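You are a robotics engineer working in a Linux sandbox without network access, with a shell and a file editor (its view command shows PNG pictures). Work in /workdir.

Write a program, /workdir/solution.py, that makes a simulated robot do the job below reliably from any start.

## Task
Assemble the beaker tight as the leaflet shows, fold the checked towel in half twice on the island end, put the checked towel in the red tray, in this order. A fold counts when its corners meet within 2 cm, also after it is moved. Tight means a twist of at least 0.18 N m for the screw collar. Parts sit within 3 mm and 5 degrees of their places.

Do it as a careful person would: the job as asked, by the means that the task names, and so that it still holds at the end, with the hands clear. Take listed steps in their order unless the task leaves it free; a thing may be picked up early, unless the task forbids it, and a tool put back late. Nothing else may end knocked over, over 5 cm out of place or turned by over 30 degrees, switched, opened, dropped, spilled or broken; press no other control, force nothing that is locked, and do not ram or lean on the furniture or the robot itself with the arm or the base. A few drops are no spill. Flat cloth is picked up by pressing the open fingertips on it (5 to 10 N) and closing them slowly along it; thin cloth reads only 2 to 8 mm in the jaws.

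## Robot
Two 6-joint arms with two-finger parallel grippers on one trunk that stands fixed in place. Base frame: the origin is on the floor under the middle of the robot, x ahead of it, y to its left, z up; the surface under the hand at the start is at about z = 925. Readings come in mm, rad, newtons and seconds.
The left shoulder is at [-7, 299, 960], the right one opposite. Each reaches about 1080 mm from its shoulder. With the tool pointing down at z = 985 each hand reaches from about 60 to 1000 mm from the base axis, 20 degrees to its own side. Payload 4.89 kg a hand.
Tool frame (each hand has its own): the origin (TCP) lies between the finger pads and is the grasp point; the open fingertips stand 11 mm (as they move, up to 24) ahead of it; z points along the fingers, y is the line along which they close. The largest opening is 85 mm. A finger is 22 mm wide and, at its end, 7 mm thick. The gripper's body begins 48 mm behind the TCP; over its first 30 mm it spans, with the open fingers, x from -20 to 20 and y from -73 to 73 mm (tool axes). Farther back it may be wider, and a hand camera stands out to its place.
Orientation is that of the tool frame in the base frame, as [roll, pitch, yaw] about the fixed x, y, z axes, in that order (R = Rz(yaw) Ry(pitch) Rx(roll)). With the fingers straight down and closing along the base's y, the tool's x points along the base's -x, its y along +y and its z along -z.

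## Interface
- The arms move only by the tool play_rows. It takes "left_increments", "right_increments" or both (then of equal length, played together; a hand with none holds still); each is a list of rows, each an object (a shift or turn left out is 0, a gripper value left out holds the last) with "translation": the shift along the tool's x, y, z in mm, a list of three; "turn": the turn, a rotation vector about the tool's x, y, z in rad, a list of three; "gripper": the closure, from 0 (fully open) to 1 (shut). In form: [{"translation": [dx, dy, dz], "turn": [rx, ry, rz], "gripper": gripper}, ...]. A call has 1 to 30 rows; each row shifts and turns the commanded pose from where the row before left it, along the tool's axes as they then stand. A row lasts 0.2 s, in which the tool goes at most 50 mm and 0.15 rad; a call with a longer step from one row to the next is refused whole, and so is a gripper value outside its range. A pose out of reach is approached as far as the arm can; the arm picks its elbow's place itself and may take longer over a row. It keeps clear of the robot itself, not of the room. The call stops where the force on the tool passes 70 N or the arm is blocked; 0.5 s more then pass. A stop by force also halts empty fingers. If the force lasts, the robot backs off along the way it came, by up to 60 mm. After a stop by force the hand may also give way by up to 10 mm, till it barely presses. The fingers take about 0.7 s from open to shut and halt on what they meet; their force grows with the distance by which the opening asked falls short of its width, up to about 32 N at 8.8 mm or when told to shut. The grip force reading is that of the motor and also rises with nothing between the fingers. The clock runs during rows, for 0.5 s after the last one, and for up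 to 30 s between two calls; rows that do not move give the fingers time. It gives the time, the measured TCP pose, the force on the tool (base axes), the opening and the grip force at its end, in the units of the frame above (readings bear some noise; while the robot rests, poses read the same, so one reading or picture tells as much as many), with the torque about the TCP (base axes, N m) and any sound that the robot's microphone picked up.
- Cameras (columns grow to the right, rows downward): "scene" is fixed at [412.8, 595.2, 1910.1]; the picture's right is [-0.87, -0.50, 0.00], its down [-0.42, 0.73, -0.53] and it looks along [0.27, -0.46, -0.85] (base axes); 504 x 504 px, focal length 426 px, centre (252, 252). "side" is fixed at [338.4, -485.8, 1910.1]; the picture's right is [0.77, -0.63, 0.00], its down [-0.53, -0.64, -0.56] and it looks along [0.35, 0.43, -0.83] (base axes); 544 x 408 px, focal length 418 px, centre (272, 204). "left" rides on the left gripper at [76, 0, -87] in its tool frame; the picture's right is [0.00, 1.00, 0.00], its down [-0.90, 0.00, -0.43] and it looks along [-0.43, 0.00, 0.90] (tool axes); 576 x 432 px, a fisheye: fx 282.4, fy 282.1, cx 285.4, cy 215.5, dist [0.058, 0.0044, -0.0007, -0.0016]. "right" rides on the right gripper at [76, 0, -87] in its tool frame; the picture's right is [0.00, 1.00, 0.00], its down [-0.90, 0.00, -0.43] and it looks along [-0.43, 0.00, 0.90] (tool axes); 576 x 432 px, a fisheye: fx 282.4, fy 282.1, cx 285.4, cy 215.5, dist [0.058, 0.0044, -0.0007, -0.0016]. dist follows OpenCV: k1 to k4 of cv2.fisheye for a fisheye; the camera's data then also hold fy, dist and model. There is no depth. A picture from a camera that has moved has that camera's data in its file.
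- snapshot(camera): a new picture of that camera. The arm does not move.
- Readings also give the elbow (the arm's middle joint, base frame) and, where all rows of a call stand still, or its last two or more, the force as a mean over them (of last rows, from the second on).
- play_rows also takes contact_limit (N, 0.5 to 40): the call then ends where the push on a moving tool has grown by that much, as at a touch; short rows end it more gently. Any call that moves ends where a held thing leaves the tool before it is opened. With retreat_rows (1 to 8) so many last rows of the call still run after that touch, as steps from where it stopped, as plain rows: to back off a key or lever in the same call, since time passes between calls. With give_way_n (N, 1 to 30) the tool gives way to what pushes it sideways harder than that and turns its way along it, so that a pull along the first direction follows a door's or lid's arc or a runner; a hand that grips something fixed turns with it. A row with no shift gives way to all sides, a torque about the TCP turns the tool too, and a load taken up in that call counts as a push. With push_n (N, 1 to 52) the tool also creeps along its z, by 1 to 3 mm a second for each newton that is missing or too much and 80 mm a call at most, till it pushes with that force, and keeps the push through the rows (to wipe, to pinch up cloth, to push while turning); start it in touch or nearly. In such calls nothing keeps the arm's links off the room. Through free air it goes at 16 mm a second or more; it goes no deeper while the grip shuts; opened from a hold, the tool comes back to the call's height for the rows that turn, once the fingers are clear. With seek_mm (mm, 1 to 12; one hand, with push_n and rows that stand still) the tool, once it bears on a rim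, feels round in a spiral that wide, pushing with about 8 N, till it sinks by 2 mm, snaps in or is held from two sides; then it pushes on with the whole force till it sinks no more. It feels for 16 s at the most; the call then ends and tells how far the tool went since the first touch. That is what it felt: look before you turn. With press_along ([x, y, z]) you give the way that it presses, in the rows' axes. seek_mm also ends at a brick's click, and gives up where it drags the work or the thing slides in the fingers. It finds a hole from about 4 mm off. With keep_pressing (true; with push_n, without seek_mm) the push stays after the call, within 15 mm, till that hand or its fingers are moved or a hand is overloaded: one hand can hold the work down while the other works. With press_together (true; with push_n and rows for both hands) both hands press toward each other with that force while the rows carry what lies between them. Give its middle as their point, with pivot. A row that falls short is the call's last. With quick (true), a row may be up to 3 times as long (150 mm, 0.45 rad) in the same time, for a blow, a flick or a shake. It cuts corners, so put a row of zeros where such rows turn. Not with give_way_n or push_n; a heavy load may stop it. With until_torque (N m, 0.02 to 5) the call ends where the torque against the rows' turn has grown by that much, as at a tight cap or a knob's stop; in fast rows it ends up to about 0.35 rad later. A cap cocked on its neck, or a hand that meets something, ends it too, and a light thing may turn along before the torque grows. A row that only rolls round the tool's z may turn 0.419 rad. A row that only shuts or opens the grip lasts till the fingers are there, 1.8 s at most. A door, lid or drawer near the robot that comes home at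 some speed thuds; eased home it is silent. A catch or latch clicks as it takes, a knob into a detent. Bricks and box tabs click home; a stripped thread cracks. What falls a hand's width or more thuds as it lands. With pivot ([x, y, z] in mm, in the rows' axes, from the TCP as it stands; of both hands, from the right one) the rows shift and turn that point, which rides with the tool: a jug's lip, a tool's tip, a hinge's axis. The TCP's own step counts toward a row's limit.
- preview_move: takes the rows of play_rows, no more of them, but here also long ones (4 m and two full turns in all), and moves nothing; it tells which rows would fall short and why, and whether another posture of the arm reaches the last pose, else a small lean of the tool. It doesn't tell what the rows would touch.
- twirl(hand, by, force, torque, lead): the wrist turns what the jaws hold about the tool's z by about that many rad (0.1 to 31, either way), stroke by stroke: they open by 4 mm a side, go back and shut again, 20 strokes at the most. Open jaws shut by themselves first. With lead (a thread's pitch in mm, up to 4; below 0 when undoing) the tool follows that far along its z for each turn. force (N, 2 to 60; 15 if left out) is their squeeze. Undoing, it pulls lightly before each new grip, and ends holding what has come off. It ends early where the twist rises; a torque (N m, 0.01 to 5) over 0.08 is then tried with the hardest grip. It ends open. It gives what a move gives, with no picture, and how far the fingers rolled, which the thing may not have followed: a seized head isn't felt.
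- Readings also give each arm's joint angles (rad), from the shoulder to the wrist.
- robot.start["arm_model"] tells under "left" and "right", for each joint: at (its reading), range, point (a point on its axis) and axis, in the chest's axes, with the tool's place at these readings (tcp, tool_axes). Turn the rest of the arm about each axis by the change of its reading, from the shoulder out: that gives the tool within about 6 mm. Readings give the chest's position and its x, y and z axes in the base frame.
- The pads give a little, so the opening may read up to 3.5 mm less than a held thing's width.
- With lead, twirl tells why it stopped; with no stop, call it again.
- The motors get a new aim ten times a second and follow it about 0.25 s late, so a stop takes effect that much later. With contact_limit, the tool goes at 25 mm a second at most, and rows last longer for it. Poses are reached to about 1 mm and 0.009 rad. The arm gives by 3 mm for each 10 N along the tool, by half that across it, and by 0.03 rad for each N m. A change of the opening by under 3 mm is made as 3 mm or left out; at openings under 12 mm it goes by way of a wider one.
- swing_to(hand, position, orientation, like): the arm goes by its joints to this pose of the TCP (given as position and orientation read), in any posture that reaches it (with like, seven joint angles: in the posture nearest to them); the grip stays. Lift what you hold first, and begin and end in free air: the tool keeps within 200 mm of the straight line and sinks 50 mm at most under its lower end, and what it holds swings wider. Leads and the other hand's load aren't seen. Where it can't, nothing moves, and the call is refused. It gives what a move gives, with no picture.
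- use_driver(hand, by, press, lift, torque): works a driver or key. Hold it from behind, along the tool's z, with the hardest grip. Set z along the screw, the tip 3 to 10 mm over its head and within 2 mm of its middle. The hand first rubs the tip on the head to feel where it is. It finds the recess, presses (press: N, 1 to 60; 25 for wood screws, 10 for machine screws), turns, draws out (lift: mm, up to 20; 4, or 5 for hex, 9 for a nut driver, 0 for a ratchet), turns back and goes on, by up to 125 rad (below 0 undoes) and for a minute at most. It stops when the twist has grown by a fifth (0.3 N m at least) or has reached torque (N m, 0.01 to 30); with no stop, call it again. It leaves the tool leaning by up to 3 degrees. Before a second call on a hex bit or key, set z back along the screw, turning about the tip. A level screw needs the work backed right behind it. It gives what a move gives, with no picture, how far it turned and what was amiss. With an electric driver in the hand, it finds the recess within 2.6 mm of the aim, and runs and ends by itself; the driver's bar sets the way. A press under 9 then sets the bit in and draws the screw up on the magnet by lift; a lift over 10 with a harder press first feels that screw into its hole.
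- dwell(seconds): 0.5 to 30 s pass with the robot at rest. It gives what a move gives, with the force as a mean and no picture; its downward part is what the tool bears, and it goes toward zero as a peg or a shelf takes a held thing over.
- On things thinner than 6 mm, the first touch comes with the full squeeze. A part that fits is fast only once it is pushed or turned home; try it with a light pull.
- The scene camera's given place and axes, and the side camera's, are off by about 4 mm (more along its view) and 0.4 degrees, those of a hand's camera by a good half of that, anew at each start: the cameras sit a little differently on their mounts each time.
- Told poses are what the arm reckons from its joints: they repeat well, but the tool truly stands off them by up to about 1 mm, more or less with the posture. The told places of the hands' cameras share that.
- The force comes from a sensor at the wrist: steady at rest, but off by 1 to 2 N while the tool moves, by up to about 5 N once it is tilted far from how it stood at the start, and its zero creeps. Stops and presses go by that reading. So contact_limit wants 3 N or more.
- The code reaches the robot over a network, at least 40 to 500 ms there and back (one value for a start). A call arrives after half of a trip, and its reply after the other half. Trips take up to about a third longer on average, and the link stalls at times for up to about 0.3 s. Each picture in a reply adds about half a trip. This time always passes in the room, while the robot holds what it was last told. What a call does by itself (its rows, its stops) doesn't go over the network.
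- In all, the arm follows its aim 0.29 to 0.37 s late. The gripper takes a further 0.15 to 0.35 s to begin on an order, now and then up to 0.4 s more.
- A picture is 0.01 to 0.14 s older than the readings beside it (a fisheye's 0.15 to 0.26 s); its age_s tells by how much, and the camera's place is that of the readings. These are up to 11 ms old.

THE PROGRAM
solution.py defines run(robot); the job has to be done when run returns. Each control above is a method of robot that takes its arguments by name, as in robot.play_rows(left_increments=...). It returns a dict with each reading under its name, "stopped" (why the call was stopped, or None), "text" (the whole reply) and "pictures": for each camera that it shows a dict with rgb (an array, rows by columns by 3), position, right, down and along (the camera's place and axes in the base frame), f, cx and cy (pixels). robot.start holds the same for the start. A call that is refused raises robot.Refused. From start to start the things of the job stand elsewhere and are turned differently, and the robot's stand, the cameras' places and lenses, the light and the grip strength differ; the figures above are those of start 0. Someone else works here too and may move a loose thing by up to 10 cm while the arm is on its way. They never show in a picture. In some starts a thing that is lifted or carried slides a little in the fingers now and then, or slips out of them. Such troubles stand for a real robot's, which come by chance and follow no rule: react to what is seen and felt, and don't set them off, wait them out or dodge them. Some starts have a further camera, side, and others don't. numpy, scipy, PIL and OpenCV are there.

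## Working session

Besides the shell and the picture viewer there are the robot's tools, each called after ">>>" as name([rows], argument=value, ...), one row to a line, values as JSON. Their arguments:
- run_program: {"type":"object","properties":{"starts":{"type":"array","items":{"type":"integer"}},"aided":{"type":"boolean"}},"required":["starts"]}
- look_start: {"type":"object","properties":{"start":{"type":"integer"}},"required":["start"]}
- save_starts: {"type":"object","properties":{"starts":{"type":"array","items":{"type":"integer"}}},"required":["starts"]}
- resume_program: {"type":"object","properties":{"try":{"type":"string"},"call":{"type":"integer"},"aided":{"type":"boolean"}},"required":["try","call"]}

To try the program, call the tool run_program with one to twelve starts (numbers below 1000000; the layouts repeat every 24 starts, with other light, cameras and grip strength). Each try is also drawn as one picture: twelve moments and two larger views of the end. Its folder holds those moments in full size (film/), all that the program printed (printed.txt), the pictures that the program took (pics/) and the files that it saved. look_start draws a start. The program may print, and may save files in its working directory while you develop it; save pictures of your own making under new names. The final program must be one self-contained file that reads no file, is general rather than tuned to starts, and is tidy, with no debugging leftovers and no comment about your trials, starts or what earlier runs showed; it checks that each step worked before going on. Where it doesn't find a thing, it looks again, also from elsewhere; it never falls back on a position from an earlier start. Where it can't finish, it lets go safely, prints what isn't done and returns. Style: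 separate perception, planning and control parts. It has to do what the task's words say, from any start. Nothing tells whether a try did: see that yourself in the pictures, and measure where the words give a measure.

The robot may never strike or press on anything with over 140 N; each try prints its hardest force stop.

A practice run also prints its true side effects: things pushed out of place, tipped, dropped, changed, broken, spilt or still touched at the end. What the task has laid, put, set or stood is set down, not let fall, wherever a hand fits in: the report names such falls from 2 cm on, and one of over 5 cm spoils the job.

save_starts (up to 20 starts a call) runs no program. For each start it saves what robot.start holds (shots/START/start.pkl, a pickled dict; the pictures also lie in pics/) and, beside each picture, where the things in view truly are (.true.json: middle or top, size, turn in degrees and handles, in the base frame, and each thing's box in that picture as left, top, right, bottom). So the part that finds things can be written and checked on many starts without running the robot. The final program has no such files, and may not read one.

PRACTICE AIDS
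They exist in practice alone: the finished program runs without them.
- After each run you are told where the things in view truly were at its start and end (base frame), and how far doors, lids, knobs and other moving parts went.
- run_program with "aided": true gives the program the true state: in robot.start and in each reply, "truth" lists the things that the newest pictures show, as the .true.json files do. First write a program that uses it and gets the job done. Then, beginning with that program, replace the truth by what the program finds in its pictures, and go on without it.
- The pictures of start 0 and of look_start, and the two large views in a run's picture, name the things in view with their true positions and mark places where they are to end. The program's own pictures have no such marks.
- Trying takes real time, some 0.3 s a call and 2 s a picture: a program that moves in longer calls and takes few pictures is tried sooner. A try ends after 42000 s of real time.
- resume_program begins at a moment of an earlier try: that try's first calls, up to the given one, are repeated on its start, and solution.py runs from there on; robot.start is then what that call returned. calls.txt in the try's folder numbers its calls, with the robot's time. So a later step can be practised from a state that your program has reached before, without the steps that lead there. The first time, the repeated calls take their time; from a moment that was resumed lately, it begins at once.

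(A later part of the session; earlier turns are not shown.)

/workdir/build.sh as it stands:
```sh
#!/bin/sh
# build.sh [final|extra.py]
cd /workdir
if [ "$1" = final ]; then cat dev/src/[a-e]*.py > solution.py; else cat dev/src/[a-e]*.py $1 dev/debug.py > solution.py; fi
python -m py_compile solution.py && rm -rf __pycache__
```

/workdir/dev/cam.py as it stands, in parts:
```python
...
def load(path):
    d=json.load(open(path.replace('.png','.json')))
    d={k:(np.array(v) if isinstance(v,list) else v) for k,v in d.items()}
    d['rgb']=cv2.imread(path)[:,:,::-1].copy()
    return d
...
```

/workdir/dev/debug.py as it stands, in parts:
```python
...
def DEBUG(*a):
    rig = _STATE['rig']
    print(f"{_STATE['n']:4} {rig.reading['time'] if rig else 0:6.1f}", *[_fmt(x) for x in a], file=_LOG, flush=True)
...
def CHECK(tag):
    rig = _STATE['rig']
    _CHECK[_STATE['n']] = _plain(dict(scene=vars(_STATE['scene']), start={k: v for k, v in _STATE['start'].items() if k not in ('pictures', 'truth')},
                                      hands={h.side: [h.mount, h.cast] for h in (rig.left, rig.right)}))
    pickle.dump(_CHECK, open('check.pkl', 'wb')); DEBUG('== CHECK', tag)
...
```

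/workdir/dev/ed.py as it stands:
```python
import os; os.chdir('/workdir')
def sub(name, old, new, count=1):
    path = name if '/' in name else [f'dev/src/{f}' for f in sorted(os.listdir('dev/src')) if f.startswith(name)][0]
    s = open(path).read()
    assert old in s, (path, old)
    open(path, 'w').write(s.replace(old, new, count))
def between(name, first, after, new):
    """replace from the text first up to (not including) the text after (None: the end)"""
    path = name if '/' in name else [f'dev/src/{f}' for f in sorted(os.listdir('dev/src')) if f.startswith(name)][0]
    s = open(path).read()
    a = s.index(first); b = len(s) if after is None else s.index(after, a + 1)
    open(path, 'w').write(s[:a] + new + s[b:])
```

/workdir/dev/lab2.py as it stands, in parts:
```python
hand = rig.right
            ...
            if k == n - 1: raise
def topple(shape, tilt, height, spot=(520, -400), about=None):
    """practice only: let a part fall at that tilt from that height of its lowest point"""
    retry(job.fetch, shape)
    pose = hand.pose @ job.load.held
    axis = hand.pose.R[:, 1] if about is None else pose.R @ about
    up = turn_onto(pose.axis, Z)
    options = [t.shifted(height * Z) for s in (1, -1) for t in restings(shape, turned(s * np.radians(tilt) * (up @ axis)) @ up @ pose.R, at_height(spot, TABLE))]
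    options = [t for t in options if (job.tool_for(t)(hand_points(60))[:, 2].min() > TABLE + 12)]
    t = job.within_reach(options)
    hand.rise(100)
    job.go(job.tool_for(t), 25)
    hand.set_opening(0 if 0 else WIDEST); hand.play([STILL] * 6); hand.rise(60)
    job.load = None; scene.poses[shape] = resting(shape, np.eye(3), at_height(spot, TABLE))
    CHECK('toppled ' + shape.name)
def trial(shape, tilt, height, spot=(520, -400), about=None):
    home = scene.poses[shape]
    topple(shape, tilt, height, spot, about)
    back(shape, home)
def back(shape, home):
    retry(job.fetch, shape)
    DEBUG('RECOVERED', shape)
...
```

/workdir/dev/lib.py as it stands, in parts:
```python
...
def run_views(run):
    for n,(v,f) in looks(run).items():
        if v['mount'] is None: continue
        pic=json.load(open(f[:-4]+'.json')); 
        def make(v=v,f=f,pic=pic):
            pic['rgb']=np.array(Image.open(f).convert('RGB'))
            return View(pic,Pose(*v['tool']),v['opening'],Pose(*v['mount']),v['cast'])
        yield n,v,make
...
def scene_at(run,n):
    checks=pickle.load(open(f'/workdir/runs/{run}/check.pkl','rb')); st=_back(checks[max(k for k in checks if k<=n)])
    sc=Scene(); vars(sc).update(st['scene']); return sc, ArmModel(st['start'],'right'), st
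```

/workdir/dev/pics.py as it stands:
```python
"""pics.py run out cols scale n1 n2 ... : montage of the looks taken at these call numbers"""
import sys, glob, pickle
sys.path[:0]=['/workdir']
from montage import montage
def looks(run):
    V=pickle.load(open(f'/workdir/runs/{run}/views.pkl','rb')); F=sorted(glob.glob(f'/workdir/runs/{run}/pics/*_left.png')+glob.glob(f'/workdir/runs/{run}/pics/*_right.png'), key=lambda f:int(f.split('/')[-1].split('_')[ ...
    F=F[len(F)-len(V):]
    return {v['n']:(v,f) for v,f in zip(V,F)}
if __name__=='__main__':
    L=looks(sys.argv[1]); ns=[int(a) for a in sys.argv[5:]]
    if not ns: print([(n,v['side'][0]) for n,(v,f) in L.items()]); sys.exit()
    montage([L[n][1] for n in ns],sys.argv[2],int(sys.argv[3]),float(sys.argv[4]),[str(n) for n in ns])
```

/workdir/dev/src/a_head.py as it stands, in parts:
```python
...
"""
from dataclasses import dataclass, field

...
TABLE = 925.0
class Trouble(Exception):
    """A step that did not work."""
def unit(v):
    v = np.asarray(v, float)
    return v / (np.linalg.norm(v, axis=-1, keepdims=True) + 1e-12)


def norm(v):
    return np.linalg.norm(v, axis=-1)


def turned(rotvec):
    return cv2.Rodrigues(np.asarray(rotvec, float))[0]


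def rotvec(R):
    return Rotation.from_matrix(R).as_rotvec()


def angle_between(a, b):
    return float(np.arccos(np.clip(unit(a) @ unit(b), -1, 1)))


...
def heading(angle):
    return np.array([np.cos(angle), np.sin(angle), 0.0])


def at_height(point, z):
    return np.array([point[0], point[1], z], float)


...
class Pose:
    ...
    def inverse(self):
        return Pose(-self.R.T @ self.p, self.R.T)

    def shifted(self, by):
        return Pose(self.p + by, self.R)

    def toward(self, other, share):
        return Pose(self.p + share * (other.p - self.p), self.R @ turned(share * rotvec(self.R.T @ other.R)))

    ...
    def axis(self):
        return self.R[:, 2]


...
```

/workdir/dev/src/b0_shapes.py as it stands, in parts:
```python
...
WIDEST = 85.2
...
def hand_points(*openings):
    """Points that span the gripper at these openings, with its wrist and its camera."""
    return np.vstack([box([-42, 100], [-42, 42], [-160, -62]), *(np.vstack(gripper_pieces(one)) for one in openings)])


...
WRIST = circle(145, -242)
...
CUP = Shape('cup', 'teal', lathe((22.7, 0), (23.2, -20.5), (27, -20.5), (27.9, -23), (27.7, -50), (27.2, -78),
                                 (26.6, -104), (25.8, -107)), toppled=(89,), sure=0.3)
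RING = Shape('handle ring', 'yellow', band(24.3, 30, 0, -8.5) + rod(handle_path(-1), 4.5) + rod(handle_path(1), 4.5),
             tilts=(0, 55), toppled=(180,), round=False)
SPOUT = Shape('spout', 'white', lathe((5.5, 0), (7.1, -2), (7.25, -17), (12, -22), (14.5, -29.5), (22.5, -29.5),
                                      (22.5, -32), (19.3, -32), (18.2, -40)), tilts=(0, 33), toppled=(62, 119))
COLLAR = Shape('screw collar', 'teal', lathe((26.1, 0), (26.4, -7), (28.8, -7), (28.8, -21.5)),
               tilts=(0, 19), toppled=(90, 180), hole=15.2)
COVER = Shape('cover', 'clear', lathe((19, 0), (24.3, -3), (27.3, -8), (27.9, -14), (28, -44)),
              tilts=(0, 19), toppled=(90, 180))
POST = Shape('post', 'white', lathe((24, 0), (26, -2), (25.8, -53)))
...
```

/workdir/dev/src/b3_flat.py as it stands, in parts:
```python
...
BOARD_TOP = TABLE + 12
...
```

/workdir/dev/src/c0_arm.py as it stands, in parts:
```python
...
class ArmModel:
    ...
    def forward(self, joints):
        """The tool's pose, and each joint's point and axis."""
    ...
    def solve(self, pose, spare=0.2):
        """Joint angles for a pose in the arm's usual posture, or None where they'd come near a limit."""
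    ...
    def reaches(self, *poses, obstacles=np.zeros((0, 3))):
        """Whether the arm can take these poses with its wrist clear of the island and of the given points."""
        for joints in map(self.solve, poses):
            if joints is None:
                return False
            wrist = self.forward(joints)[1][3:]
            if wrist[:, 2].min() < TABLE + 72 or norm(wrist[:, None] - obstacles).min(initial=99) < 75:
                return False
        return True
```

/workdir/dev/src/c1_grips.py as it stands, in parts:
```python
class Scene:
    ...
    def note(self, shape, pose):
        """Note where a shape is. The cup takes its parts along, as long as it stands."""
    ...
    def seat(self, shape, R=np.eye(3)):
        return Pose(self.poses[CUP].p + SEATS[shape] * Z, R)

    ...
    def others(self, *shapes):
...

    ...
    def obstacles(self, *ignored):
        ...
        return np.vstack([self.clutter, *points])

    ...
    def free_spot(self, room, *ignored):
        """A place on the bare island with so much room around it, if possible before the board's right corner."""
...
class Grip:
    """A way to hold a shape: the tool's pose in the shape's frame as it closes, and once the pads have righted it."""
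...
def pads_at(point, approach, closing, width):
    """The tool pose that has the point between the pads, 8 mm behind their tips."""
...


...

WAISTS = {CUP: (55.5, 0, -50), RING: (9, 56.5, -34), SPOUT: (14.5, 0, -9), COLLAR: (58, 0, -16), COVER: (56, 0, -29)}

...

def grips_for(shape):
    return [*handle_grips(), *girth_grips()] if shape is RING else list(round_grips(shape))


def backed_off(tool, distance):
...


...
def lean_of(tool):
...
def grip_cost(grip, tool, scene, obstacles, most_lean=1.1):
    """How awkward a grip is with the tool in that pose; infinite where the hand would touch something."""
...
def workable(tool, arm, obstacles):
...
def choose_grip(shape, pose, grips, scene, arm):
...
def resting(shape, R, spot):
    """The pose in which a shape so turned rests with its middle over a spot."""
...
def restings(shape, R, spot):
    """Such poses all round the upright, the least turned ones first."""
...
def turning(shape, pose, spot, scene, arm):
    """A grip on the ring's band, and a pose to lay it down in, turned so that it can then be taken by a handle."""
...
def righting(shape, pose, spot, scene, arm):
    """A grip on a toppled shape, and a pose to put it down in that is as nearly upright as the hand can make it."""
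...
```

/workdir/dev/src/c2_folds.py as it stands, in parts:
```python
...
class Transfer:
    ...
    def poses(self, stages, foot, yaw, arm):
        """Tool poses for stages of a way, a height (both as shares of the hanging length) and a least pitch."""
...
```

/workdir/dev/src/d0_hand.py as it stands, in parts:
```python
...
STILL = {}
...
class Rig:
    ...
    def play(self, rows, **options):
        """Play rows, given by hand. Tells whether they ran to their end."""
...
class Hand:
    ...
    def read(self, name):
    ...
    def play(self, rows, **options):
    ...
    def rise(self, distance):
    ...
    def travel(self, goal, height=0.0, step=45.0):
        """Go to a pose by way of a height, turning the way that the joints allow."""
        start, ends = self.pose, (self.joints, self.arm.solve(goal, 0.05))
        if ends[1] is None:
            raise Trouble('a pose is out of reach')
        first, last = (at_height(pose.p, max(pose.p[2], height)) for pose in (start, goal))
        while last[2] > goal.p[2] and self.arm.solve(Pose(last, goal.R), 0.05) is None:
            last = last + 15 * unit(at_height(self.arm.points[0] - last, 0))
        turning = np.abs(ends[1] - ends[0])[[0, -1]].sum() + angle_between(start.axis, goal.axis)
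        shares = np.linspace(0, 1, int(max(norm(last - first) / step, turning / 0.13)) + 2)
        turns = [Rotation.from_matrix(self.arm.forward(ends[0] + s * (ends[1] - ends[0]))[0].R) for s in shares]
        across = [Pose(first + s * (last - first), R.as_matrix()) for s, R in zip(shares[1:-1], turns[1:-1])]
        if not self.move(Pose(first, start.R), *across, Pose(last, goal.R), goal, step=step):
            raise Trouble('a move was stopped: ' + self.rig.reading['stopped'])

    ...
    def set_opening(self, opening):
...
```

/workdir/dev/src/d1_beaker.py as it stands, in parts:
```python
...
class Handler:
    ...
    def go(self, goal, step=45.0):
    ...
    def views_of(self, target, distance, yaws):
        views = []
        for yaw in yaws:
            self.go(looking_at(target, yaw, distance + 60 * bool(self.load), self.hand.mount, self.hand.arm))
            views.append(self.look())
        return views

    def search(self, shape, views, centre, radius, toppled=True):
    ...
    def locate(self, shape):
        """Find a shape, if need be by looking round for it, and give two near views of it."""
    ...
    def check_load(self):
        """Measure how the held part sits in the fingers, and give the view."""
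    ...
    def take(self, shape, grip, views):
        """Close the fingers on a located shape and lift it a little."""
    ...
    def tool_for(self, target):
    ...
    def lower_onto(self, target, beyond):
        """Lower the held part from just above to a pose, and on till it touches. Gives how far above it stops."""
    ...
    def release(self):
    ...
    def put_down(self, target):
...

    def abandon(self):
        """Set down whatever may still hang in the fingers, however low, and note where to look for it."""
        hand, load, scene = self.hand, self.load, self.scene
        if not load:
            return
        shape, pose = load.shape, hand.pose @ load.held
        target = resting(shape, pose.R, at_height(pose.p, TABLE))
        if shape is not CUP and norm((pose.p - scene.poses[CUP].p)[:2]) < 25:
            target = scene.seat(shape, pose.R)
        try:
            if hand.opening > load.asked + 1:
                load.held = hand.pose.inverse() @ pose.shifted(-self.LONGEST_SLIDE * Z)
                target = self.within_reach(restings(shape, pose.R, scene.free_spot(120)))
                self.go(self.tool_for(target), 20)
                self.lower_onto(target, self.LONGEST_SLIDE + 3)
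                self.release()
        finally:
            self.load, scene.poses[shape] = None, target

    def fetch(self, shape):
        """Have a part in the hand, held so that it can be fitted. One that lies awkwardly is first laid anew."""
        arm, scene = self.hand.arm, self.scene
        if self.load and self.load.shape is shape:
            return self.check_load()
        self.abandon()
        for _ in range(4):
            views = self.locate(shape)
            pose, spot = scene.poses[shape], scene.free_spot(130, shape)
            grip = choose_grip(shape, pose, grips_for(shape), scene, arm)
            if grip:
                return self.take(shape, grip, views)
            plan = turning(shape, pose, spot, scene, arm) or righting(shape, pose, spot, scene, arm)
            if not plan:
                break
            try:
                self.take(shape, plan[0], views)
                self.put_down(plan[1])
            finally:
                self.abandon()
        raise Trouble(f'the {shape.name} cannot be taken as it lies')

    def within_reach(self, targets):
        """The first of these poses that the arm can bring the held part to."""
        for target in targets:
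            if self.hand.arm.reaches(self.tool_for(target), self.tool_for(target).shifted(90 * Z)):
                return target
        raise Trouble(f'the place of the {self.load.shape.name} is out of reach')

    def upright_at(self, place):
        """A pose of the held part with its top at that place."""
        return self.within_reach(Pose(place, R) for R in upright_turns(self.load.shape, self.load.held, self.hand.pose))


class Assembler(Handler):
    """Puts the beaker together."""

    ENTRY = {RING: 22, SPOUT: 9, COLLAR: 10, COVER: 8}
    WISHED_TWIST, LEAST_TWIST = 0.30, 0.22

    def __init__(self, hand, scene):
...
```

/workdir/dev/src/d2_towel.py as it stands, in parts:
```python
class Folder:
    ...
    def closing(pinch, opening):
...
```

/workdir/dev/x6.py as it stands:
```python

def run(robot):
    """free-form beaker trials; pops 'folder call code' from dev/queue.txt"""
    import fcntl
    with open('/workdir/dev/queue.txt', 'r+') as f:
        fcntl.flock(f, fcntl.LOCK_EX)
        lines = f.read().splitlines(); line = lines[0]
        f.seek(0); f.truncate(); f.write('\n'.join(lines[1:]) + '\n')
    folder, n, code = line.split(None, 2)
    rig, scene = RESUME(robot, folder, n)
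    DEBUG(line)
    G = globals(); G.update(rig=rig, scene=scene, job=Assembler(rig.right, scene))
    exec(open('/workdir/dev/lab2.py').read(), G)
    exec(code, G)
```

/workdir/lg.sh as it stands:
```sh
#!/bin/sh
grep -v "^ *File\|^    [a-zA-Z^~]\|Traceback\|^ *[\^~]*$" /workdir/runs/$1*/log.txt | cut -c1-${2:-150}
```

```bash
cd /workdir && cat > /tmp/e8.py <<'E'
exec(open('/workdir/dev/ed.py').read())
between('c1', "WAISTS = {", "def grips_for", '''WAISTS = {CUP: (55.5, [(0, 0, -50), (0, 0, -34), (0, 0, -68)]), RING: (9, [(-56.5, 0, -34), (56.5, 0, -34)]),
          SPOUT: (14.5, [(0, 0, -9)]), COLLAR: (58, [(0, 0, -16)]), COVER: (56, [(0, 0, -29)])}


def waist_grips(shape, pose):
    """Grips on a toppled shape that close level, so that the hand can tip it back about the line of closing."""
    width, points = WAISTS[shape]
    if not shape.round:
        lines = [pose.R[:, 0]]
    elif abs(pose.axis[2]) < 0.97:
        lines = [unit(np.cross(Z, pose.axis))]
    else:
        lines = [heading(turn) for turn in np.arange(0, np.pi, 0.4)]
    for point, line, sign, slant, deeper in product(points, lines, (1, -1), np.arange(-1.2, 1.25, 0.1), (5, 0)):
        approach = turned(slant * line) @ unit(line[2] * line - Z)
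        tool = pose.inverse() @ pads_at(pose(point) + deeper * approach, approach, sign * line, width)
        yield Grip(tool, tool, width, width + 14, 0.3 * (deeper == 0) + 0.01 * abs(point[2] - points[0][2]))


''')
between('d1', "    def fetch(self", "    def within_reach", '''    def fetch(self, shape):
        """Have a part in the hand, held so that it can be fitted. One that lies awkwardly is first laid anew."""
        arm, scene = self.hand.arm, self.scene
        if self.load and self.load.shape is shape:
            return self.check_load()
        self.abandon()
        for _ in range(4):
            views = self.locate(shape)
            pose, spot = scene.poses[shape], scene.free_spot(130, shape)
            grip = choose_grip(shape, pose, grips_for(shape), scene, arm)
            if grip:
                return self.take(shape, grip, views)
            plan = turning(shape, pose, spot, scene, arm) or righting(shape, pose, spot, scene, arm)
            if plan:
                self.lay_anew(shape, *plan, views)
            else:
                self.make_room(shape)
        raise Trouble(f'the {shape.name} cannot be taken as it lies')

    def lay_anew(self, shape, grip, target, views):
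        try:
            self.take(shape, grip, views)
            self.put_down(target)
        finally:
            self.abandon()

    def make_room(self, shape):
        """Take away the loose part that stands nearest to a shape."""
        arm, scene = self.hand.arm, self.scene

        def distance(other):
            return norm(scene.poses[other](other.middle) - scene.poses[shape](shape.middle))

        other = min((other for other, _ in scene.others(shape, POST, CUP, *scene.fitted)), key=distance, default=None)
        views = other and distance(other) < 130 and self.locate(other)
        grip = views and distance(other) < 130 and choose_grip(other, scene.poses[other], grips_for(other), scene, arm)
        if not grip:
            raise Trouble(f'the {shape.name} cannot be taken as it lies')
        self.take(other, grip, views)
        self.put_down(self.upright_at(scene.free_spot(130) + other.height * Z))

''')
sub('dev/lab2.py', '''def trial(shape''', '''def safe(f, *a):
    try: f(*a)
    except Exception as e:
        DEBUG('FAILED', repr(e)); DEBUG(traceback.format_exc()[-400:]); job.abandon()
def trial(shape''')
E
python /tmp/e8.py
cat > dev/queue.txt <<'E'
055_start5 17 safe(trial,COVER,85,30,(480,-350)); safe(trial,COLLAR,100,15,(480,-350)); safe(trial,SPOUT,120,12,(480,-350)); safe(trial,RING,140,60,(520,-350),X)
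E
./build.sh dev/x6.py
```

```text
(no output)
```

>>> resume_program(try="055_start5", call=17, aided=true)

```text
start 5: the program ran to its end; ended at 171 s after 70 calls; force stops 1, the hardest at 116 N; side effects: none; picture: runs/059_start5/film.png
truly, at the start (base frame, mm): beaker cup middle [600.0, -352.0, 990.0], turned 93.0 degrees; handle ring middle [904.0, -478.0, 958.0], turned -176.0 degrees; spout middle [759.0, -401.0, 957.0], turned -135.0 degrees; screw collar middle [612.0, -454.0, 948.0], turned 146.0 degrees; spout cover middle [733.0, -537.0, 959.0], turned 4.0 degrees; checked towel middle [779.0, -86.0, 926.0], its own corners [[618.0, 110.0, 926.0], [641.0, -301.0, 926.0], [940.0, -284.0, 926.0], [916.0, 127.0, 926.0]], 100% lying open; island end top [690.0, -212.0, 925.0], turned -90.0 degrees; tray top [720.0, 247.0, 929.0], turned -91.0 degrees
truly, at the end (base frame, mm): beaker cup middle [644.0, -405.0, 990.0], turned 95.0 degrees; handle ring middle [920.0, -491.0, 945.0], turned -157.0 degrees; spout middle [758.0, -401.0, 957.0], turned -135.0 degrees; screw collar middle [473.0, -397.0, 936.0], turned 146.0 degrees; spout cover middle [511.0, -566.0, 947.0], turned 102.0 degrees; checked towel middle [779.0, -86.0, 926.0], its own corners [[618.0, 110.0, 926.0], [641.0, -301.0, 926.0], [940.0, -284.0, 926.0], [916.0, 127.0, 926.0]], 100% lying open; island end top [690.0, -212.0, 925.0], turned -90.0 degrees; tray top [720.0, 247.0, 929.0], turned -91.0 degrees; drying board middle [750.0, -433.0, 957.0], turned -90.0 degrees; orange t-shirt middle [711.0, -691.0, 952.0], its own corners (two of the hem, then the upper outer ends) [[679.0, -701.0, 933.0], [705.0, -707.0, 926.0], [769.0, -775.0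, 926.0], [684.0, -589.0, 927.0]], the middle of its top edge [755.0, -672.0, 927.0], 21% lying open; red tray middle [720.0, 247.0, 942.0], turned -91.0 degrees
<run_path>.Trouble: a move was stopped: stopped in row 6 (right hand): the held thing left the tool; the commanded pose is now the measured one
```

```bash
cd /workdir && ./lg.sh 059 130 | grep -v "support\|follow\|released"
```

```text
  17   27.3 055_start5 17 safe(trial,COVER,85,30,(480,-350)); safe(trial,COLLAR,100,15,(480,-350)); safe(trial,SPOUT,120,12,(480,-
  24   41.8   search cover [ 733.1 -537.8  981.9] tilt 0 0.75 0.75 err [ 0.1 -0.8  0.9] truetilt 0
  37   62.3   held cover 0.64 moved [ 0.  -0.4 -0.1] [0.  0.6 0. ] err [ 0.9  0.2 -0.3] truetilt 1
  37   62.3 take cover opening 55.60 lean 0.38 Fz -0.20
  39   64.7   !! stopped in row 26 (right hand): the force on the tool passed its limit at 116 N (the readi
  39   70.6 FAILED Trouble('a move was stopped: stopped in row 26 (right hand): the force on the tool passed its limit at 116 N (t
  39   70.6 ^^^^^^^^^^^^^^^^^^^^^^^^^^^^^^^^^^^^^^^^^^^^^^^^^^^^^^^^^^^^^^^^^^^^^^^^^^^^^^^^^
  41   81.5   lowered -45.35
  50  102.7   search screw collar [ 612.2 -453.9  959.2] tilt 0 0.71 0.71 err [0.2 0.1 0.4] truetilt 0
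  63  122.1   held screw collar 0.61 moved [-0.1  0.3  0.1] [-0.  -0.6 -0. ] err [-0.  -0.3 -0.5] truetilt 0
  63  122.1 take screw collar opening 57.60 lean 0.03 Fz -1.00
  63  122.1 FAILED Trouble('the place of the screw collar is out of reach')
  65  132.1   lowered -45.02
  73  148.4   search spout [ 759.  -401.   978.2] tilt 0 0.93 0.93 err [-0.   0.   1.2] truetilt 0
  86  169.0   held spout 0.62 moved [-0.  -0.1 -0.4] [ 0. -0. -0.] err [-0.2 -0.1  1. ] truetilt 0
  86  169.0 take spout opening 14.40 lean 0.35 Fz -0.20
  86  169.0 FAILED Trouble('the place of the spout is out of reach')
  87  169.0   !! stopped in row 6 (right hand): the held thing left the tool; the commanded pose is now the
  87  171.2 CRASH
<run_path>.Trouble: the place of the spout is out of reach
During handling of the above exception, another exception occurred:
<run_path>.Trouble: a move was stopped: stopped in row 6 (right hand): the held thing left the tool; the commanded pose is now the
  87  171.2 end; real s 229.53
```

```bash
cd /workdir && grep -n "!!" runs/059_start5/log.txt | cut -c1-400; ls runs/059_start5/film; cat runs/059_start5/calls.txt | sed -n 36,42p
```

```text
7:  39   64.7   !! stopped in row 26 (right hand): the force on the tool passed its limit at 116 N (the readi
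38:  87  169.0   !! stopped in row 6 (right hand): the held thing left the tool; the commanded pose is now the
00_0s.png
01_11s.png
02_27s.png
03_39s.png
04_51s.png
05_62s.png
06_81s.png
07_102s.png
08_114s.png
09_132s.png
10_160s.png
11_171s.png
36 62.3 s play_rows
37 62.5 s snapshot
38 64.7 s play_rows
39 70.6 s play_rows
40 76.3 s play_rows
41 81.5 s play_rows
42 82.9 s play_rows
```

View /workdir/runs/059_start5/film.png

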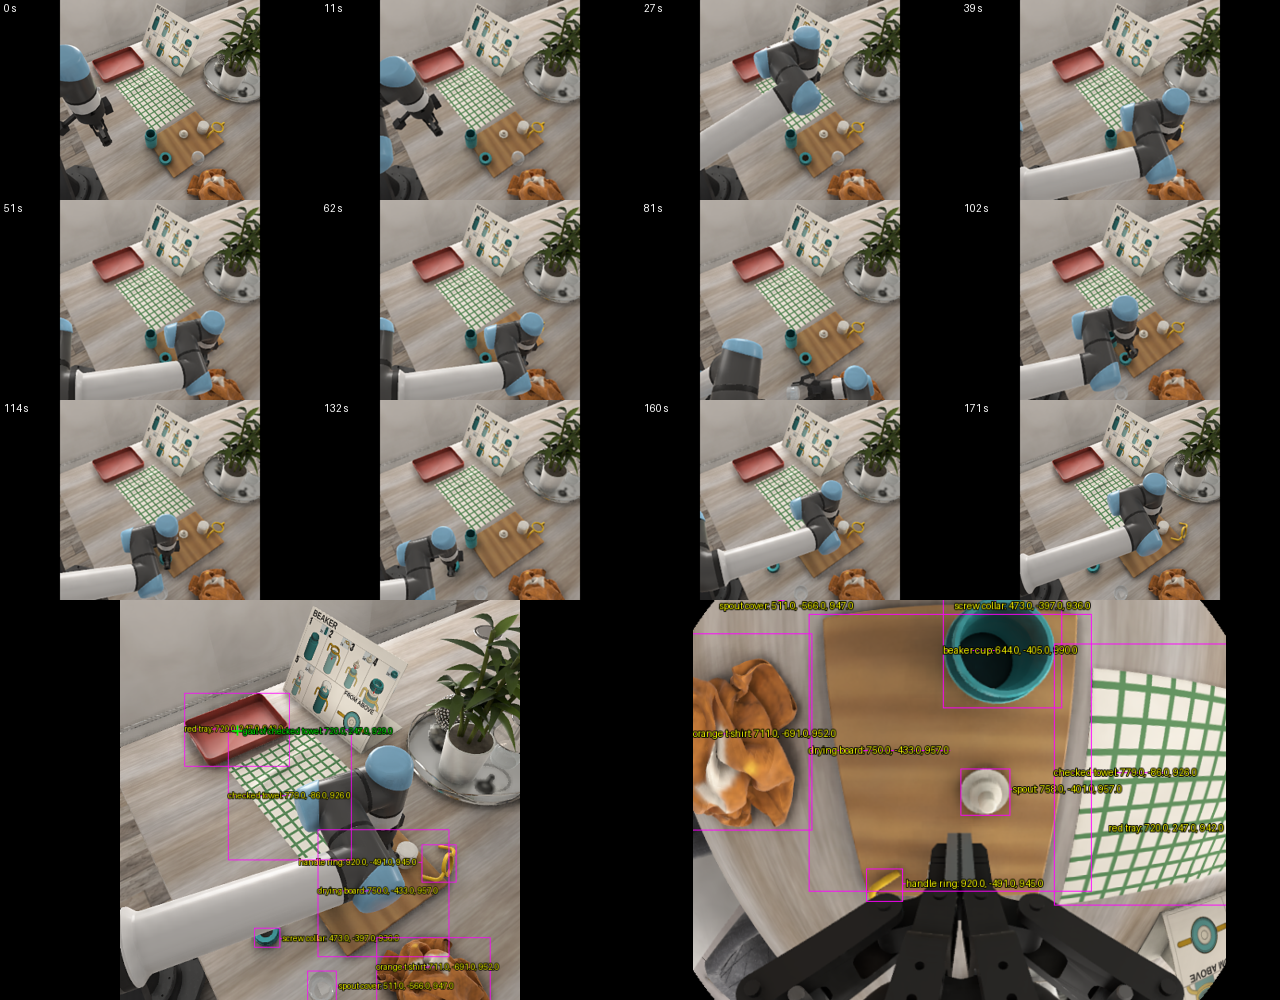

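```bash
cd /workdir && cat > dev/t19.py <<'E'
exec(open('/workdir/dev/lib.py').read())
exec(open('/workdir/dev/src/d0_hand.py').read()); exec(open('/workdir/dev/src/d1_beaker.py').read())
sc,arm,_=scene_at('055_start5',17); del sc.poses[COVER]
V={n:v for n,v,m in run_views('059_start5')}; tool=Pose(*V[37]['tool']); pose=Pose(np.array([733.1,-537.8,981.9+18]))
held=tool.inverse()@pose; shape=COVER
opts=[t.shifted(30*Z) for s in (1,-1) for t in restings(shape,turned(s*np.radians(85)*tool.R[:,1]),at_height((480,-350),TABLE))]
opts=[t for t in opts if (t@held.inverse())(hand_points(60))[:,2].min()>TABLE+12]
t=[t for t in opts if arm.reaches(t@held.inverse(),(t@held.inverse()).shifted(90*Z))][0]; goal=t@held.inverse()
print(goal.p,goal.R.round(2),arm.solve(goal))
class H(Hand):
    def __init__(s): s.arm=arm
    pose=tool.shifted(100*Z); opening=55.; joints=arm.solve(tool.shifted(100*Z))
    def move(s,*poses,step):
        path=[s.pose]
        for b in poses:
            a=path[-1]; count=max(norm(b.p-a.p)/step,norm(rotvec(a.R.T@b.R))/0.12)//1+1
            path+=[a.toward(b,x) for x in np.arange(1,count+1)/count]
        for k,p in enumerate(path):
            j=arm.solve(p,0)
            if k%3==2 or k>22: print(k,p.p.round(),p.axis.round(2),p.R[:,0].round(2),(p(hand_points(55))[:,2].min()-TABLE).round(),None if j is None else (j.round(2),arm.forward(j)[1][3:].round().tolist()))
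        return True
H().go(goal,sc.obstacles(),held(shape.points),25)
E
python dev/t19.py | cut -c1-230
```

```text
[ 489.46 -355.81  986.37] [[-0.07  0.5  -0.86]
 [ 0.05  0.87  0.5 ]
 [ 1.   -0.01 -0.09]] [-0.3   0.69  1.36  0.57  1.35  0.03]
2 [ 732. -538. 1137.] [-0.   -0.01 -1.  ] [-0.87  0.5   0.  ] 192.0 (array([-0.37,  0.44,  1.05,  1.48,  1.58,  0.15]), [[594.0, -619.0, 1379.0], [640.0, -500.0, 1379.0], [733.0, -537.0, 1279.0]])
5 [ 714. -524. 1185.] [-0.1   0.05 -0.99] [-0.87  0.48  0.12] 239.0 (array([-0.37,  0.48,  0.83,  1.2 ,  1.56,  0.14]), [[600.0, -619.0, 1437.0], [646.0, -501.0, 1437.0], [728.0, -531.0, 1326.0]])
8 [ 658. -482. 1185.] [-0.39  0.21 -0.9 ] [-0.8   0.41  0.44] 237.0 (array([-0.35,  0.57,  0.67,  0.78,  1.51,  0.11]), [[624.0, -621.0, 1446.0], [668.0, -502.0, 1446.0], [713.0, -512.0, 1312.0]])
11 [ 602. -440. 1185.] [-0.63  0.34 -0.69] [-0.62  0.3   0.72] 238.0 (array([-0.34,  0.62,  0.65,  0.46,  1.46,  0.08]), [[647.0, -619.0, 1425.0], [689.0, -499.0, 1425.0], [692.0, -488.0, 1284.0]])
14 [ 546. -398. 1185.] [-0.8   0.44 -0.41] [-0.37  0.18  0.91] 241.0 (array([-0.32,  0.61,  0.79,  0.26,  1.41,  0.05]), [[659.0, -611.0, 1376.0], [699.0, -491.0, 1376.0], [659.0, -460.0, 1244.0]])
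17 [ 489. -356. 1185.] [-0.86  0.5  -0.09] [-0.07  0.05  1.  ] 224.0 (array([-0.3 ,  0.56,  1.05,  0.12,  1.35,  0.03]), [[653.0, -595.0, 1306.0], [690.0, -473.0, 1306.0], [612.0, -426.0, 1198.0]])
20 [ 489. -356. 1111.] [-0.86  0.5  -0.09] [-0.07  0.05  1.  ] 149.0 (array([-0.3 ,  0.58,  1.2 ,  0.3 ,  1.35,  0.03]), [[653.0, -595.0, 1231.0], [690.0, -473.0, 1231.0], [612.0, -426.0, 1123.0]])
23 [ 489. -356. 1036.] [-0.86  0.5  -0.09] [-0.07  0.05  1.  ] 74.0 (array([-0.3 ,  0.64,  1.31,  0.47,  1.35,  0.03]), [[653.0, -595.0, 1157.0], [690.0, -473.0, 1157.0], [612.0, -426.0, 1048.0]])
24 [ 489. -356. 1011.] [-0.86  0.5  -0.09] [-0.07  0.05  1.  ] 50.0 (array([-0.3 ,  0.66,  1.34,  0.52,  1.35,  0.03]), [[653.0, -595.0, 1132.0], [690.0, -473.0, 1132.0], [612.0, -426.0, 1024.0]])
25 [ 489. -356.  986.] [-0.86  0.5  -0.09] [-0.07  0.05  1.  ] 25.0 (array([-0.3 ,  0.69,  1.36,  0.57,  1.35,  0.03]), [[653.0, -595.0, 1107.0], [690.0, -473.0, 1107.0], [612.0, -426.0, 999.0]])
```

```bash
cd /workdir && cat > /tmp/e9.py <<'E'
exec(open('/workdir/dev/ed.py').read())
sub('a_', "from dataclasses import", "from contextlib import suppress\nfrom dataclasses import")
between('d1', "    def abandon(self", "    def fetch(self", '''    def set_down_blindly(self):
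        """Lower the held part onto the island, however far it may have slid down in the fingers."""
        hand, load, slide = self.hand, self.load, self.LONGEST_SLIDE * Z
        pose = hand.pose @ load.held
        with suppress(Trouble):
            target = self.within_reach(restings(load.shape, pose.R, self.scene.free_spot(120)))
            lowest = hand.pose.inverse()(pose(load.shape.points) - slide)
            hand.go(self.tool_for(target).shifted(slide), self.scene.obstacles(), lowest, 20)
        pose = hand.pose @ load.held
        self.lower_onto(resting(load.shape, pose.R, at_height(pose(load.shape.middle), TABLE)), 3)
        self.release()

    def abandon(self):
        """Set down what still hangs in the fingers; where they have lost it, note where to look for it."""
        load, scene = self.load, self.scene
        if load and self.hand.opening > load.asked + 1:
            self.set_down_blindly()
        elif load:
            shape, pose, self.load = load.shape, self.hand.pose @ load.held, None
            over_cup = shape is not CUP and norm((pose.p - scene.poses[CUP].p)[:2]) < 25
            scene.note(shape, scene.seat(shape, pose.R) if over_cup else resting(shape, np.eye(3), at_height(pose.p, TABLE)))

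''')
sub('d1', '''self.hand.mount, self.hand.arm))
            views.append''', '''self.hand.mount, self.hand.arm))
            if not self.load and self.hand.opening < WIDEST - 5:
                self.hand.set_opening(WIDEST)
            views.append''')
sub('d1', '''        for target in targets:
            if self.hand.arm.reaches(self.tool_for(target), self.tool_for(target).shifted(90 * Z)):
''', '''        for target in targets:
            tool = self.tool_for(target)
            if self.hand.arm.reaches(tool, tool.shifted(90 * Z), obstacles=self.scene.obstacles()):
''')
between('c0', "        for joints in map(self.solve", None, '''        for pose in poses:
            joints = self.solve(pose)
            if joints is None:
                return False
            wrist = np.vstack([self.forward(joints)[1][3:], pose(WRIST.mean(axis=0))])
            if wrist[:, 2].min() < BOARD_TOP + 65 or norm(wrist[:, None] - obstacles).min(initial=99) < 80:
                return False
        return True

''')
sub('d0', '''        if not self.move(Pose(first, start.R), *across, Pose(last, goal.R), goal, step=step):''',
'''        count = int(norm(last - goal.p) / (18 if lean_of(goal) < 0.7 else 10)) + 2
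        down = [Pose(place, goal.R) for place in np.linspace(last, goal.p, count)]
        if not self.move(Pose(first, start.R), *across, *down, step=step):''')
sub('d0', "Go to a pose by way of a height, turning the way that the joints allow.", "Go to a pose by way of a height, turning the way that the joints allow and coming down slowly.")
between('dev/lab2.py', "def topple(", "def safe(", '''def topple(shape, tilt, height, spot=(520, -400), about=None):
    """practice only: lay a part down at that tilt (the righting, backwards) and let it go from that height"""
    views = job.locate(shape); pose = scene.poses[shape]; obst = scene.obstacles(shape); opts = []
    for g in waist_grips(shape, pose):
        tool = pose @ g.tool
        if grip_cost(g, tool, scene, obst, 1.25) < 3:
            for turn in np.arange(-2.4, 2.4, 0.1):
                R = turned(turn * tool.R[:, 1]) @ pose.R
                if abs(np.degrees(angle_between(R[:, 2], Z)) - tilt) < 3: opts.append((max(lean_of(tool), lean_of(Pose(X, R) @ g.tool)), g, R))
    for lean, g, R in sorted(opts, key=lambda o: o[0]):
        if workable(pose @ g.tool, hand.arm, obst):
            ts = [t.shifted(height * Z) for t in restings(shape, R, at_height(spot, TABLE))]
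            ts = [t for t in ts if grip_cost(g, t @ g.tool, scene, obst, 1.7) < 4 and workable(t @ g.tool, hand.arm, obst)]
            if ts: break
    else: raise Trouble('no toppling')
    job.take(shape, g, views); job.go(job.tool_for(ts[0]), 25)
    hand.set_opening(WIDEST if shape is not RING else 40); hand.play([STILL] * 6); hand.move(backed_off(hand.pose, 40)); hand.rise(60)
    job.load = None; scene.poses[shape] = resting(shape, np.eye(3), at_height(spot, TABLE))
    CHECK('toppled ' + shape.name)
''')
E
python /tmp/e9.py
cat > dev/queue.txt <<'E'
055_start5 45 safe(trial,COVER,90,2,(480,-350)); safe(trial,COLLAR,115,10,(480,-350)); safe(trial,SPOUT,115,4,(480,-350)); safe(trial,RING,135,40,(520,-330))
E
./build.sh dev/x6.py; ./lg.sh 055_start5 | sed -n 8,14p
```

```text
  23   44.7   follow cup [ 600.1 -351.8 1044.9] tilt 0 0.69 err [0.1 0.2 1.4] truetilt 0
  28   53.1   support cup 0.61 err [0.1 0.  0.5] truetilt 0
  36   65.2   held cup 0.49 moved [ 0.  -0.3  0.2] [-0.   0.2 -0. ] err [-0.2  0.2 -0. ] truetilt 0
  36   65.2 take cup opening 55.90 lean 0.24
  39   70.4   held cup 0.59 moved [-0.  -0.2 -0. ] [-0.   0.3  0. ] err [0.  0.6 0.6] truetilt 0
  43   76.6   lowered -0.05
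  45   80.0 == CHECK stand_cup_aside 
```

>>> resume_program(try="055_start5", call=45, aided=true)

```text
start 5: the program ran to its end; ended at 1304 s after 545 calls; force stops 0; side effects: none; picture: runs/060_start5/film.png
truly, at the start (base frame, mm): beaker cup middle [600.0, -352.0, 990.0], turned 93.0 degrees; handle ring middle [904.0, -478.0, 958.0], turned -176.0 degrees; spout middle [759.0, -401.0, 957.0], turned -135.0 degrees; screw collar middle [612.0, -454.0, 948.0], turned 146.0 degrees; spout cover middle [733.0, -537.0, 959.0], turned 4.0 degrees; checked towel middle [779.0, -86.0, 926.0], its own corners [[618.0, 110.0, 926.0], [641.0, -301.0, 926.0], [940.0, -284.0, 926.0], [916.0, 127.0, 926.0]], 100% lying open; island end top [690.0, -212.0, 925.0], turned -90.0 degrees; tray top [720.0, 247.0, 929.0], turned -91.0 degrees
truly, at the end (base frame, mm): beaker cup middle [488.0, -548.0, 978.0], turned 93.0 degrees; handle ring middle [904.0, -478.0, 958.0], turned -176.0 degrees; spout middle [678.0, -370.0, 952.0], turned -118.0 degrees; screw collar middle [612.0, -454.0, 948.0], turned 146.0 degrees; spout cover middle [432.0, -414.0, 947.0], turned -11.0 degrees; checked towel middle [779.0, -86.0, 926.0], its own corners [[618.0, 110.0, 926.0], [641.0, -301.0, 926.0], [940.0, -284.0, 926.0], [916.0, 127.0, 926.0]], 100% lying open; island end top [690.0, -212.0, 925.0], turned -90.0 degrees; tray top [720.0, 247.0, 929.0], turned -91.0 degrees; drying board middle [750.0, -433.0, 957.0], turned -90.0 degrees; orange t-shirt middle [711.0, -689.0, 955.0], its own corners (two of the hem, then the upper outer ends) [[679.0, -700.0, 934.0], [705.0, -707.0, 926.0], [769.0, -775.0, 926.0], [684.0, -589.0, 927.0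]], the middle of its top edge [755.0, -672.0, 927.0], 21% lying open; bamboo plant middle [1214.0, -281.0, 1199.0], turned 90.0 degrees; red tray middle [720.0, 247.0, 942.0], turned -91.0 degrees
```

```bash
cd /workdir && ./lg.sh 060 130 | grep -v "support\|follow\|released"
```

```text
  45   80.0 055_start5 45 safe(trial,COVER,90,2,(480,-350)); safe(trial,COLLAR,115,10,(480,-350)); safe(trial,SPOUT,115,4,(480,-35
  53   96.4   search cover [ 733.4 -537.7  982. ] tilt 0 0.74 0.74 err [ 0.4 -0.7  1. ] truetilt 0
  67  123.3   held cover 0.62 moved [-2.7  0.1  2.7] [ 0.  -1.1  0. ] err [ 0.5 -0.3 -3.4] truetilt 0
  67  123.3 take cover opening 55.20 lean 46.01 Fz -1.70
  73  139.5 == CHECK toppled cover
  79  151.4   search cover [ 461.6 -388.2  928.4] tilt 176 0.77 0.77 err [-0.   0.5  3.3] truetilt 180
  86  168.4   search cover [ 461.7 -389.5  927.8] tilt 178 0.65 0.65 err [ 0.1 -0.1  2.8] truetilt 180
  92  186.1 TROUBLE in take the fingers have missed the cover
  92  186.1   retry: the fingers have missed the cover
 101  208.1   search cover [ 400.  -386.2  928.5] tilt 177 0.68 0.68 err [-0.6 -0.   3.5] truetilt 180
 107  221.1   search cover [ 400.1 -384.7  927.9] tilt 179 0.65 0.65 err [-0.7  0.4  2.9] truetilt 180
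 121  252.6   held cover 0.51 moved [-0.5  0.   3.5] [ 0.  -8.3 -0. ] err [1.3 2.3 0. ] truetilt 180
 121  252.6 take cover opening 55.60 lean 46.30 Fz -1.20
 126  269.7   held cover 0.55 moved [ 0. -0.  0.] [ 0.   1.6 -0. ] err [-1.7 -1.2 -3.7] truetilt 58
 130  276.0   lowered -1.30
 132  279.5 put down [ 459.6 -382.7  969.1] tilt 65
 140  298.4   search cover [ 425.6 -400.9  928.3] tilt 179 0.76 0.76 err [-0.2 -0.   3.3] truetilt 180
 147  315.2   search cover [ 425.6 -401.5  927.9] tilt 179 0.65 0.65 err [-0.2 -0.3  2.9] truetilt 180
 161  345.7   held cover 0.37 moved [1.5 0.2 1.5] [-0.  -1.7  0. ] err [-0.   0.7  0.1] truetilt 180
 161  345.7 take cover opening 55.20 lean 45.44 Fz -0.90
 165  359.7   held cover 0.63 moved [ 0.3 -0.3 -0.1] [-0.  -0.4  0. ] err [ 0.1 -0.3 -0.1] truetilt 66
 169  366.1   lowered -0.71
 171  369.6 put down [ 459.5 -382.8  968.9] tilt 65
 179  387.8   search cover [ 439.5 -399.6  928.5] tilt 179 0.73 0.73 err [0.1 0.1 3.5] truetilt 180
 185  400.9   search cover [ 438.9 -400.7  927.9] tilt 179 0.66 0.66 err [-0.3 -0.4  2.9] truetilt 180
 199  431.9   held cover 0.38 moved [1.5 0.3 1.6] [ 0. -2. -0.] err [-0.  -0.3 -0.7] truetilt 180
 199  431.9 take cover opening 55.20 lean 45.21 Fz -0.50
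 203  445.9   held cover 0.62 moved [-0.1  0.1  0.1] [-0.  -0.4  0. ] err [-0.3  0.3 -0.4] truetilt 66
 207  452.0   lowered 0.04
 209  455.3 put down [ 459.8 -382.9  968.9] tilt 65
 216  469.6   search cover [ 429.6 -398.4  929.8] tilt 178 0.72 0.72 err [0.4 0.7 4.8] truetilt 180
 223  486.4   search cover [ 429.4 -399.7  927.7] tilt 179 0.64 0.64 err [0.1 0.4 2.7] truetilt 180
 237  517.6   held cover 0.53 moved [1.5 0.1 1.5] [-0.  -1.4  0. ] err [0.2 0.2 0.6] truetilt 180
 237  517.6 take cover opening 55.60 lean 44.40 Fz -0.80
 241  531.6   held cover 0.57 moved [-0.2  0.1  0.1] [-0.  -1.4  0. ] err [-0.   0.1 -0.5] truetilt 67
 245  537.7   lowered 0.41
 247  541.0 put down [ 459.7 -383.   968.6] tilt 66
 247  541.0 TROUBLE in fetch the cover cannot be taken as it lies
 247  541.0   retry: the cover cannot be taken as it lies
 255  559.0   search cover [ 425.1 -400.4  927.6] tilt 179 0.74 0.74 err [-0.4  0.6  2.6] truetilt 180
 262  575.9   search cover [ 425.1 -400.9  928. ] tilt 179 0.66 0.66 err [-0.6  0.6  3. ] truetilt 180
 276  607.1   held cover 0.53 moved [2.  0.2 1.9] [-0.  -1.4  0. ] err [-0.5 -0.2  0.4] truetilt 180
 276  607.1 take cover opening 55.20 lean 46.12 Fz -0.30
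 280  621.3   held cover 0.64 moved [-0.4 -0.1  0.2] [-0.  -1.7  0. ] err [ 0.6 -0.1  0.1] truetilt 66
 284  627.3   lowered -0.09
 286  630.7 put down [ 459.7 -382.7  969.4] tilt 64
 293  644.9   search cover [ 440.1 -412.6  928.9] tilt 180 0.75 0.75 err [ 0.1 -0.5  3.9] truetilt 180
 299  657.8   search cover [ 440.3 -413.7  928.2] tilt 177 0.66 0.66 err [-0.1 -0.7  3.2] truetilt 180
 313  687.9   held cover 0.45 moved [ 1.6 -0.1  1.6] [-0.  -1.6  0. ] err [-0.7  0.4  0.2] truetilt 180
 313  687.9 take cover opening 54.40 lean 45.44 Fz -0.80
 317  701.9   held cover 0.52 moved [-0.3 -0.1  0.1] [-0.  -1.7  0. ] err [-0.3  0.  -0.4] truetilt 66
 321  708.0   lowered -0.27
 323  711.5 put down [ 460.3 -383.2  969.4] tilt 64
 331  729.6   search cover [ 434.2 -411.6  927.3] tilt 178 0.73 0.73 err [-0.3  0.1  2.3] truetilt 180
 338  746.0   search cover [ 434.4 -411.6  927.6] tilt 178 0.65 0.65 err [-0.5  0.   2.6] truetilt 180
 352  775.5   held cover 0.50 moved [-0.4 -0.1  3.2] [ 0.  -9.5 -0. ] err [ 1.9  1.6 -0.1] truetilt 180
 352  775.5 take cover opening 55.20 lean 45.91 Fz -0.90
 357  792.1   held cover 0.51 moved [-0.1  0.1  0. ] [-0.   0.2  0. ] err [-1.  -1.3 -1.9] truetilt 56
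 361  798.1   lowered 0.83
 363  801.7 put down [ 459.9 -382.8  969.4] tilt 64
 370  816.8   search cover [ 427.2 -412.3  927.5] tilt 178 0.73 0.73 err [-0.4 -0.5  2.5] truetilt 180
 376  829.5   search cover [ 428.2 -412.8  927.8] tilt 177 0.66 0.66 err [-0.2 -0.7  2.8] truetilt 180
 390  858.9   held cover 0.42 moved [ 1.7 -0.1  1.8] [-0.  -2.1  0. ] err [ 0.2 -0.6  0.3] truetilt 180
 390  858.9 take cover opening 55.20 lean 45.34 Fz 0.20
 394  873.7   held cover 0.50 moved [-0.4  0.2  0.2] [-0.  -1.6  0. ] err [ 0.4 -0.4 -0.1] truetilt 66
 398  879.9   lowered 0.44
 400  883.2 put down [ 467.  -386.6  969.8] tilt 63
 400  883.2 TROUBLE in fetch the cover cannot be taken as it lies
 400  883.2   retry: the cover cannot be taken as it lies
 407  897.3   search cover [ 455.2 -419.7  928.2] tilt 179 0.79 0.79 err [0.8 0.2 3.2] truetilt 180
 414  913.7   search cover [ 454.6 -421.4  928. ] tilt 178 0.65 0.65 err [ 0.4 -0.4  2.9] truetilt 180
 428  942.7   held cover 0.43 moved [1.6 0.1 1.6] [-0.  -1.6  0. ] err [-0.3 -0.4 -0.2] truetilt 180
 428  942.7 take cover opening 54.80 lean 45.44 Fz -0.60
 432  956.6   held cover 0.37 moved [-0.3 -0.1  0.1] [-0.  -1.9  0. ] err [0.2 0.6 0.7] truetilt 67
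 436  962.7   lowered 0.04
 438  966.0 put down [ 460.3 -383.2  969.3] tilt 64
 446  983.9   search cover [ 436.6 -409.9  928. ] tilt 178 0.76 0.76 err [ 0.2 -0.3  3. ] truetilt 180
 452  996.7   search cover [ 435.8 -410.9  927.5] tilt 177 0.65 0.65 err [-0.3 -0.7  2.5] truetilt 180
 466 1025.9   held cover 0.36 moved [-0.7 -0.2 -0.6] [-0.  -0.8  0. ] err [ 0.5 -1.   2.6] truetilt 180
 466 1025.9 take cover opening 54.80 lean 46.41 Fz -0.90
 470 1040.2   held cover 0.48 moved [ 0.1 -0.1 -0. ] [-0.  -4.1  0. ] err [ 2.3  0.4 -0.4] truetilt 65
 474 1046.3   lowered -0.33
 476 1049.7 put down [ 460.3 -383.1  969.6] tilt 64
 483 1064.7   search cover [ 420.  -413.8  927.5] tilt 176 0.71 0.71 err [ 0.1 -0.4  2.5] truetilt 180
 489 1077.8   search cover [ 420.6 -411.7  927.5] tilt 179 0.62 0.62 err [ 0.2 -0.   2.5] truetilt 180
 500 1104.3   !! stopped in row 1 (right hand): the held thing left the tool; the commanded pose is now the
 503 1109.2   held cover 0.44 moved [-1.   0.6  0.4] [-0.  -5.5  0. ] err [-0.9  0.3  2. ] truetilt 180
 503 1109.2 take cover opening 54.40 lean 46.19 Fz -0.10
 508 1125.8   held cover 0.42 moved [ 0.7 -0.1 -0.2] [-0.   0.5  0. ] err [-0.5  1.8 -0.9] truetilt 60
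 512 1132.0   lowered -1.73
 514 1135.6 put down [ 467.1 -386.7  969.9] tilt 63
 522 1154.0   search cover [ 447.  -427.2  928.4] tilt 178 0.77 0.77 err [-0.3 -0.1  3.4] truetilt 180
 528 1167.2   search cover [ 447.2 -428.6  927.7] tilt 177 0.65 0.65 err [-0.3 -0.6  2.7] truetilt 180
 542 1196.5   held cover 0.46 moved [1.5 0.2 1.5] [-0.  -1.7  0. ] err [ 0.3  0.3 -0.3] truetilt 180
 542 1196.5 take cover opening 55.60 lean 45.78 Fz -0.80
 546 1210.6   held cover 0.57 moved [-0.4  0.1  0.2] [-0.  -1.6  0. ] err [-0.2  0.  -0.7] truetilt 65
 550 1216.7   lowered 0.55
 552 1220.1 put down [ 460.2 -382.8  969.9] tilt 63
 552 1220.1 TROUBLE in fetch the cover cannot be taken as it lies
 552 1220.1   retry: the cover cannot be taken as it lies
 552 1220.1 FAILED Trouble('the cover cannot be taken as it lies')
 552 1220.1 File "<string>", line 28, in safe
 560 1238.3   search screw collar [ 611.9 -454.   959.8] tilt 0 0.71 0.71 err [-0.1 -0.   1. ] truetilt 0
 560 1238.3 FAILED Trouble('no toppling')
<run_path>.Tro
 568 1257.5   search spout [ 759.  -401.   978.6] tilt 0 0.93 0.93 err [0.  0.  1.6] truetilt 0
 581 1282.3   held spout 0.45 moved [0.3 0.1 0.2] [-0.   1.2  0. ] err [ 0.1 -0.   1.7] truetilt 0
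 581 1282.3 take spout opening 14.80 lean 57.70 Fz -0.20
 582 1282.3   !! stopped in row 11 (right hand): the held thing left the tool; the commanded pose is now th heard: thud
 582 1285.7 FAILED Trouble('a move was stopped: stopped in row 11 (right hand): the held thing left the tool; the commanded pose i
 582 1285.7 or body in bodies)), step)
 590 1303.8   search handle ring [ 907.4 -477.5  984.5] tilt 7 0.80 0.80 err [ 0.3  0.2 -0.3] truetilt 6
 590 1303.8 FAILED Trouble('no toppling')
<run_path>.Tro
 590 1303.8 end; real s 1258.51
```

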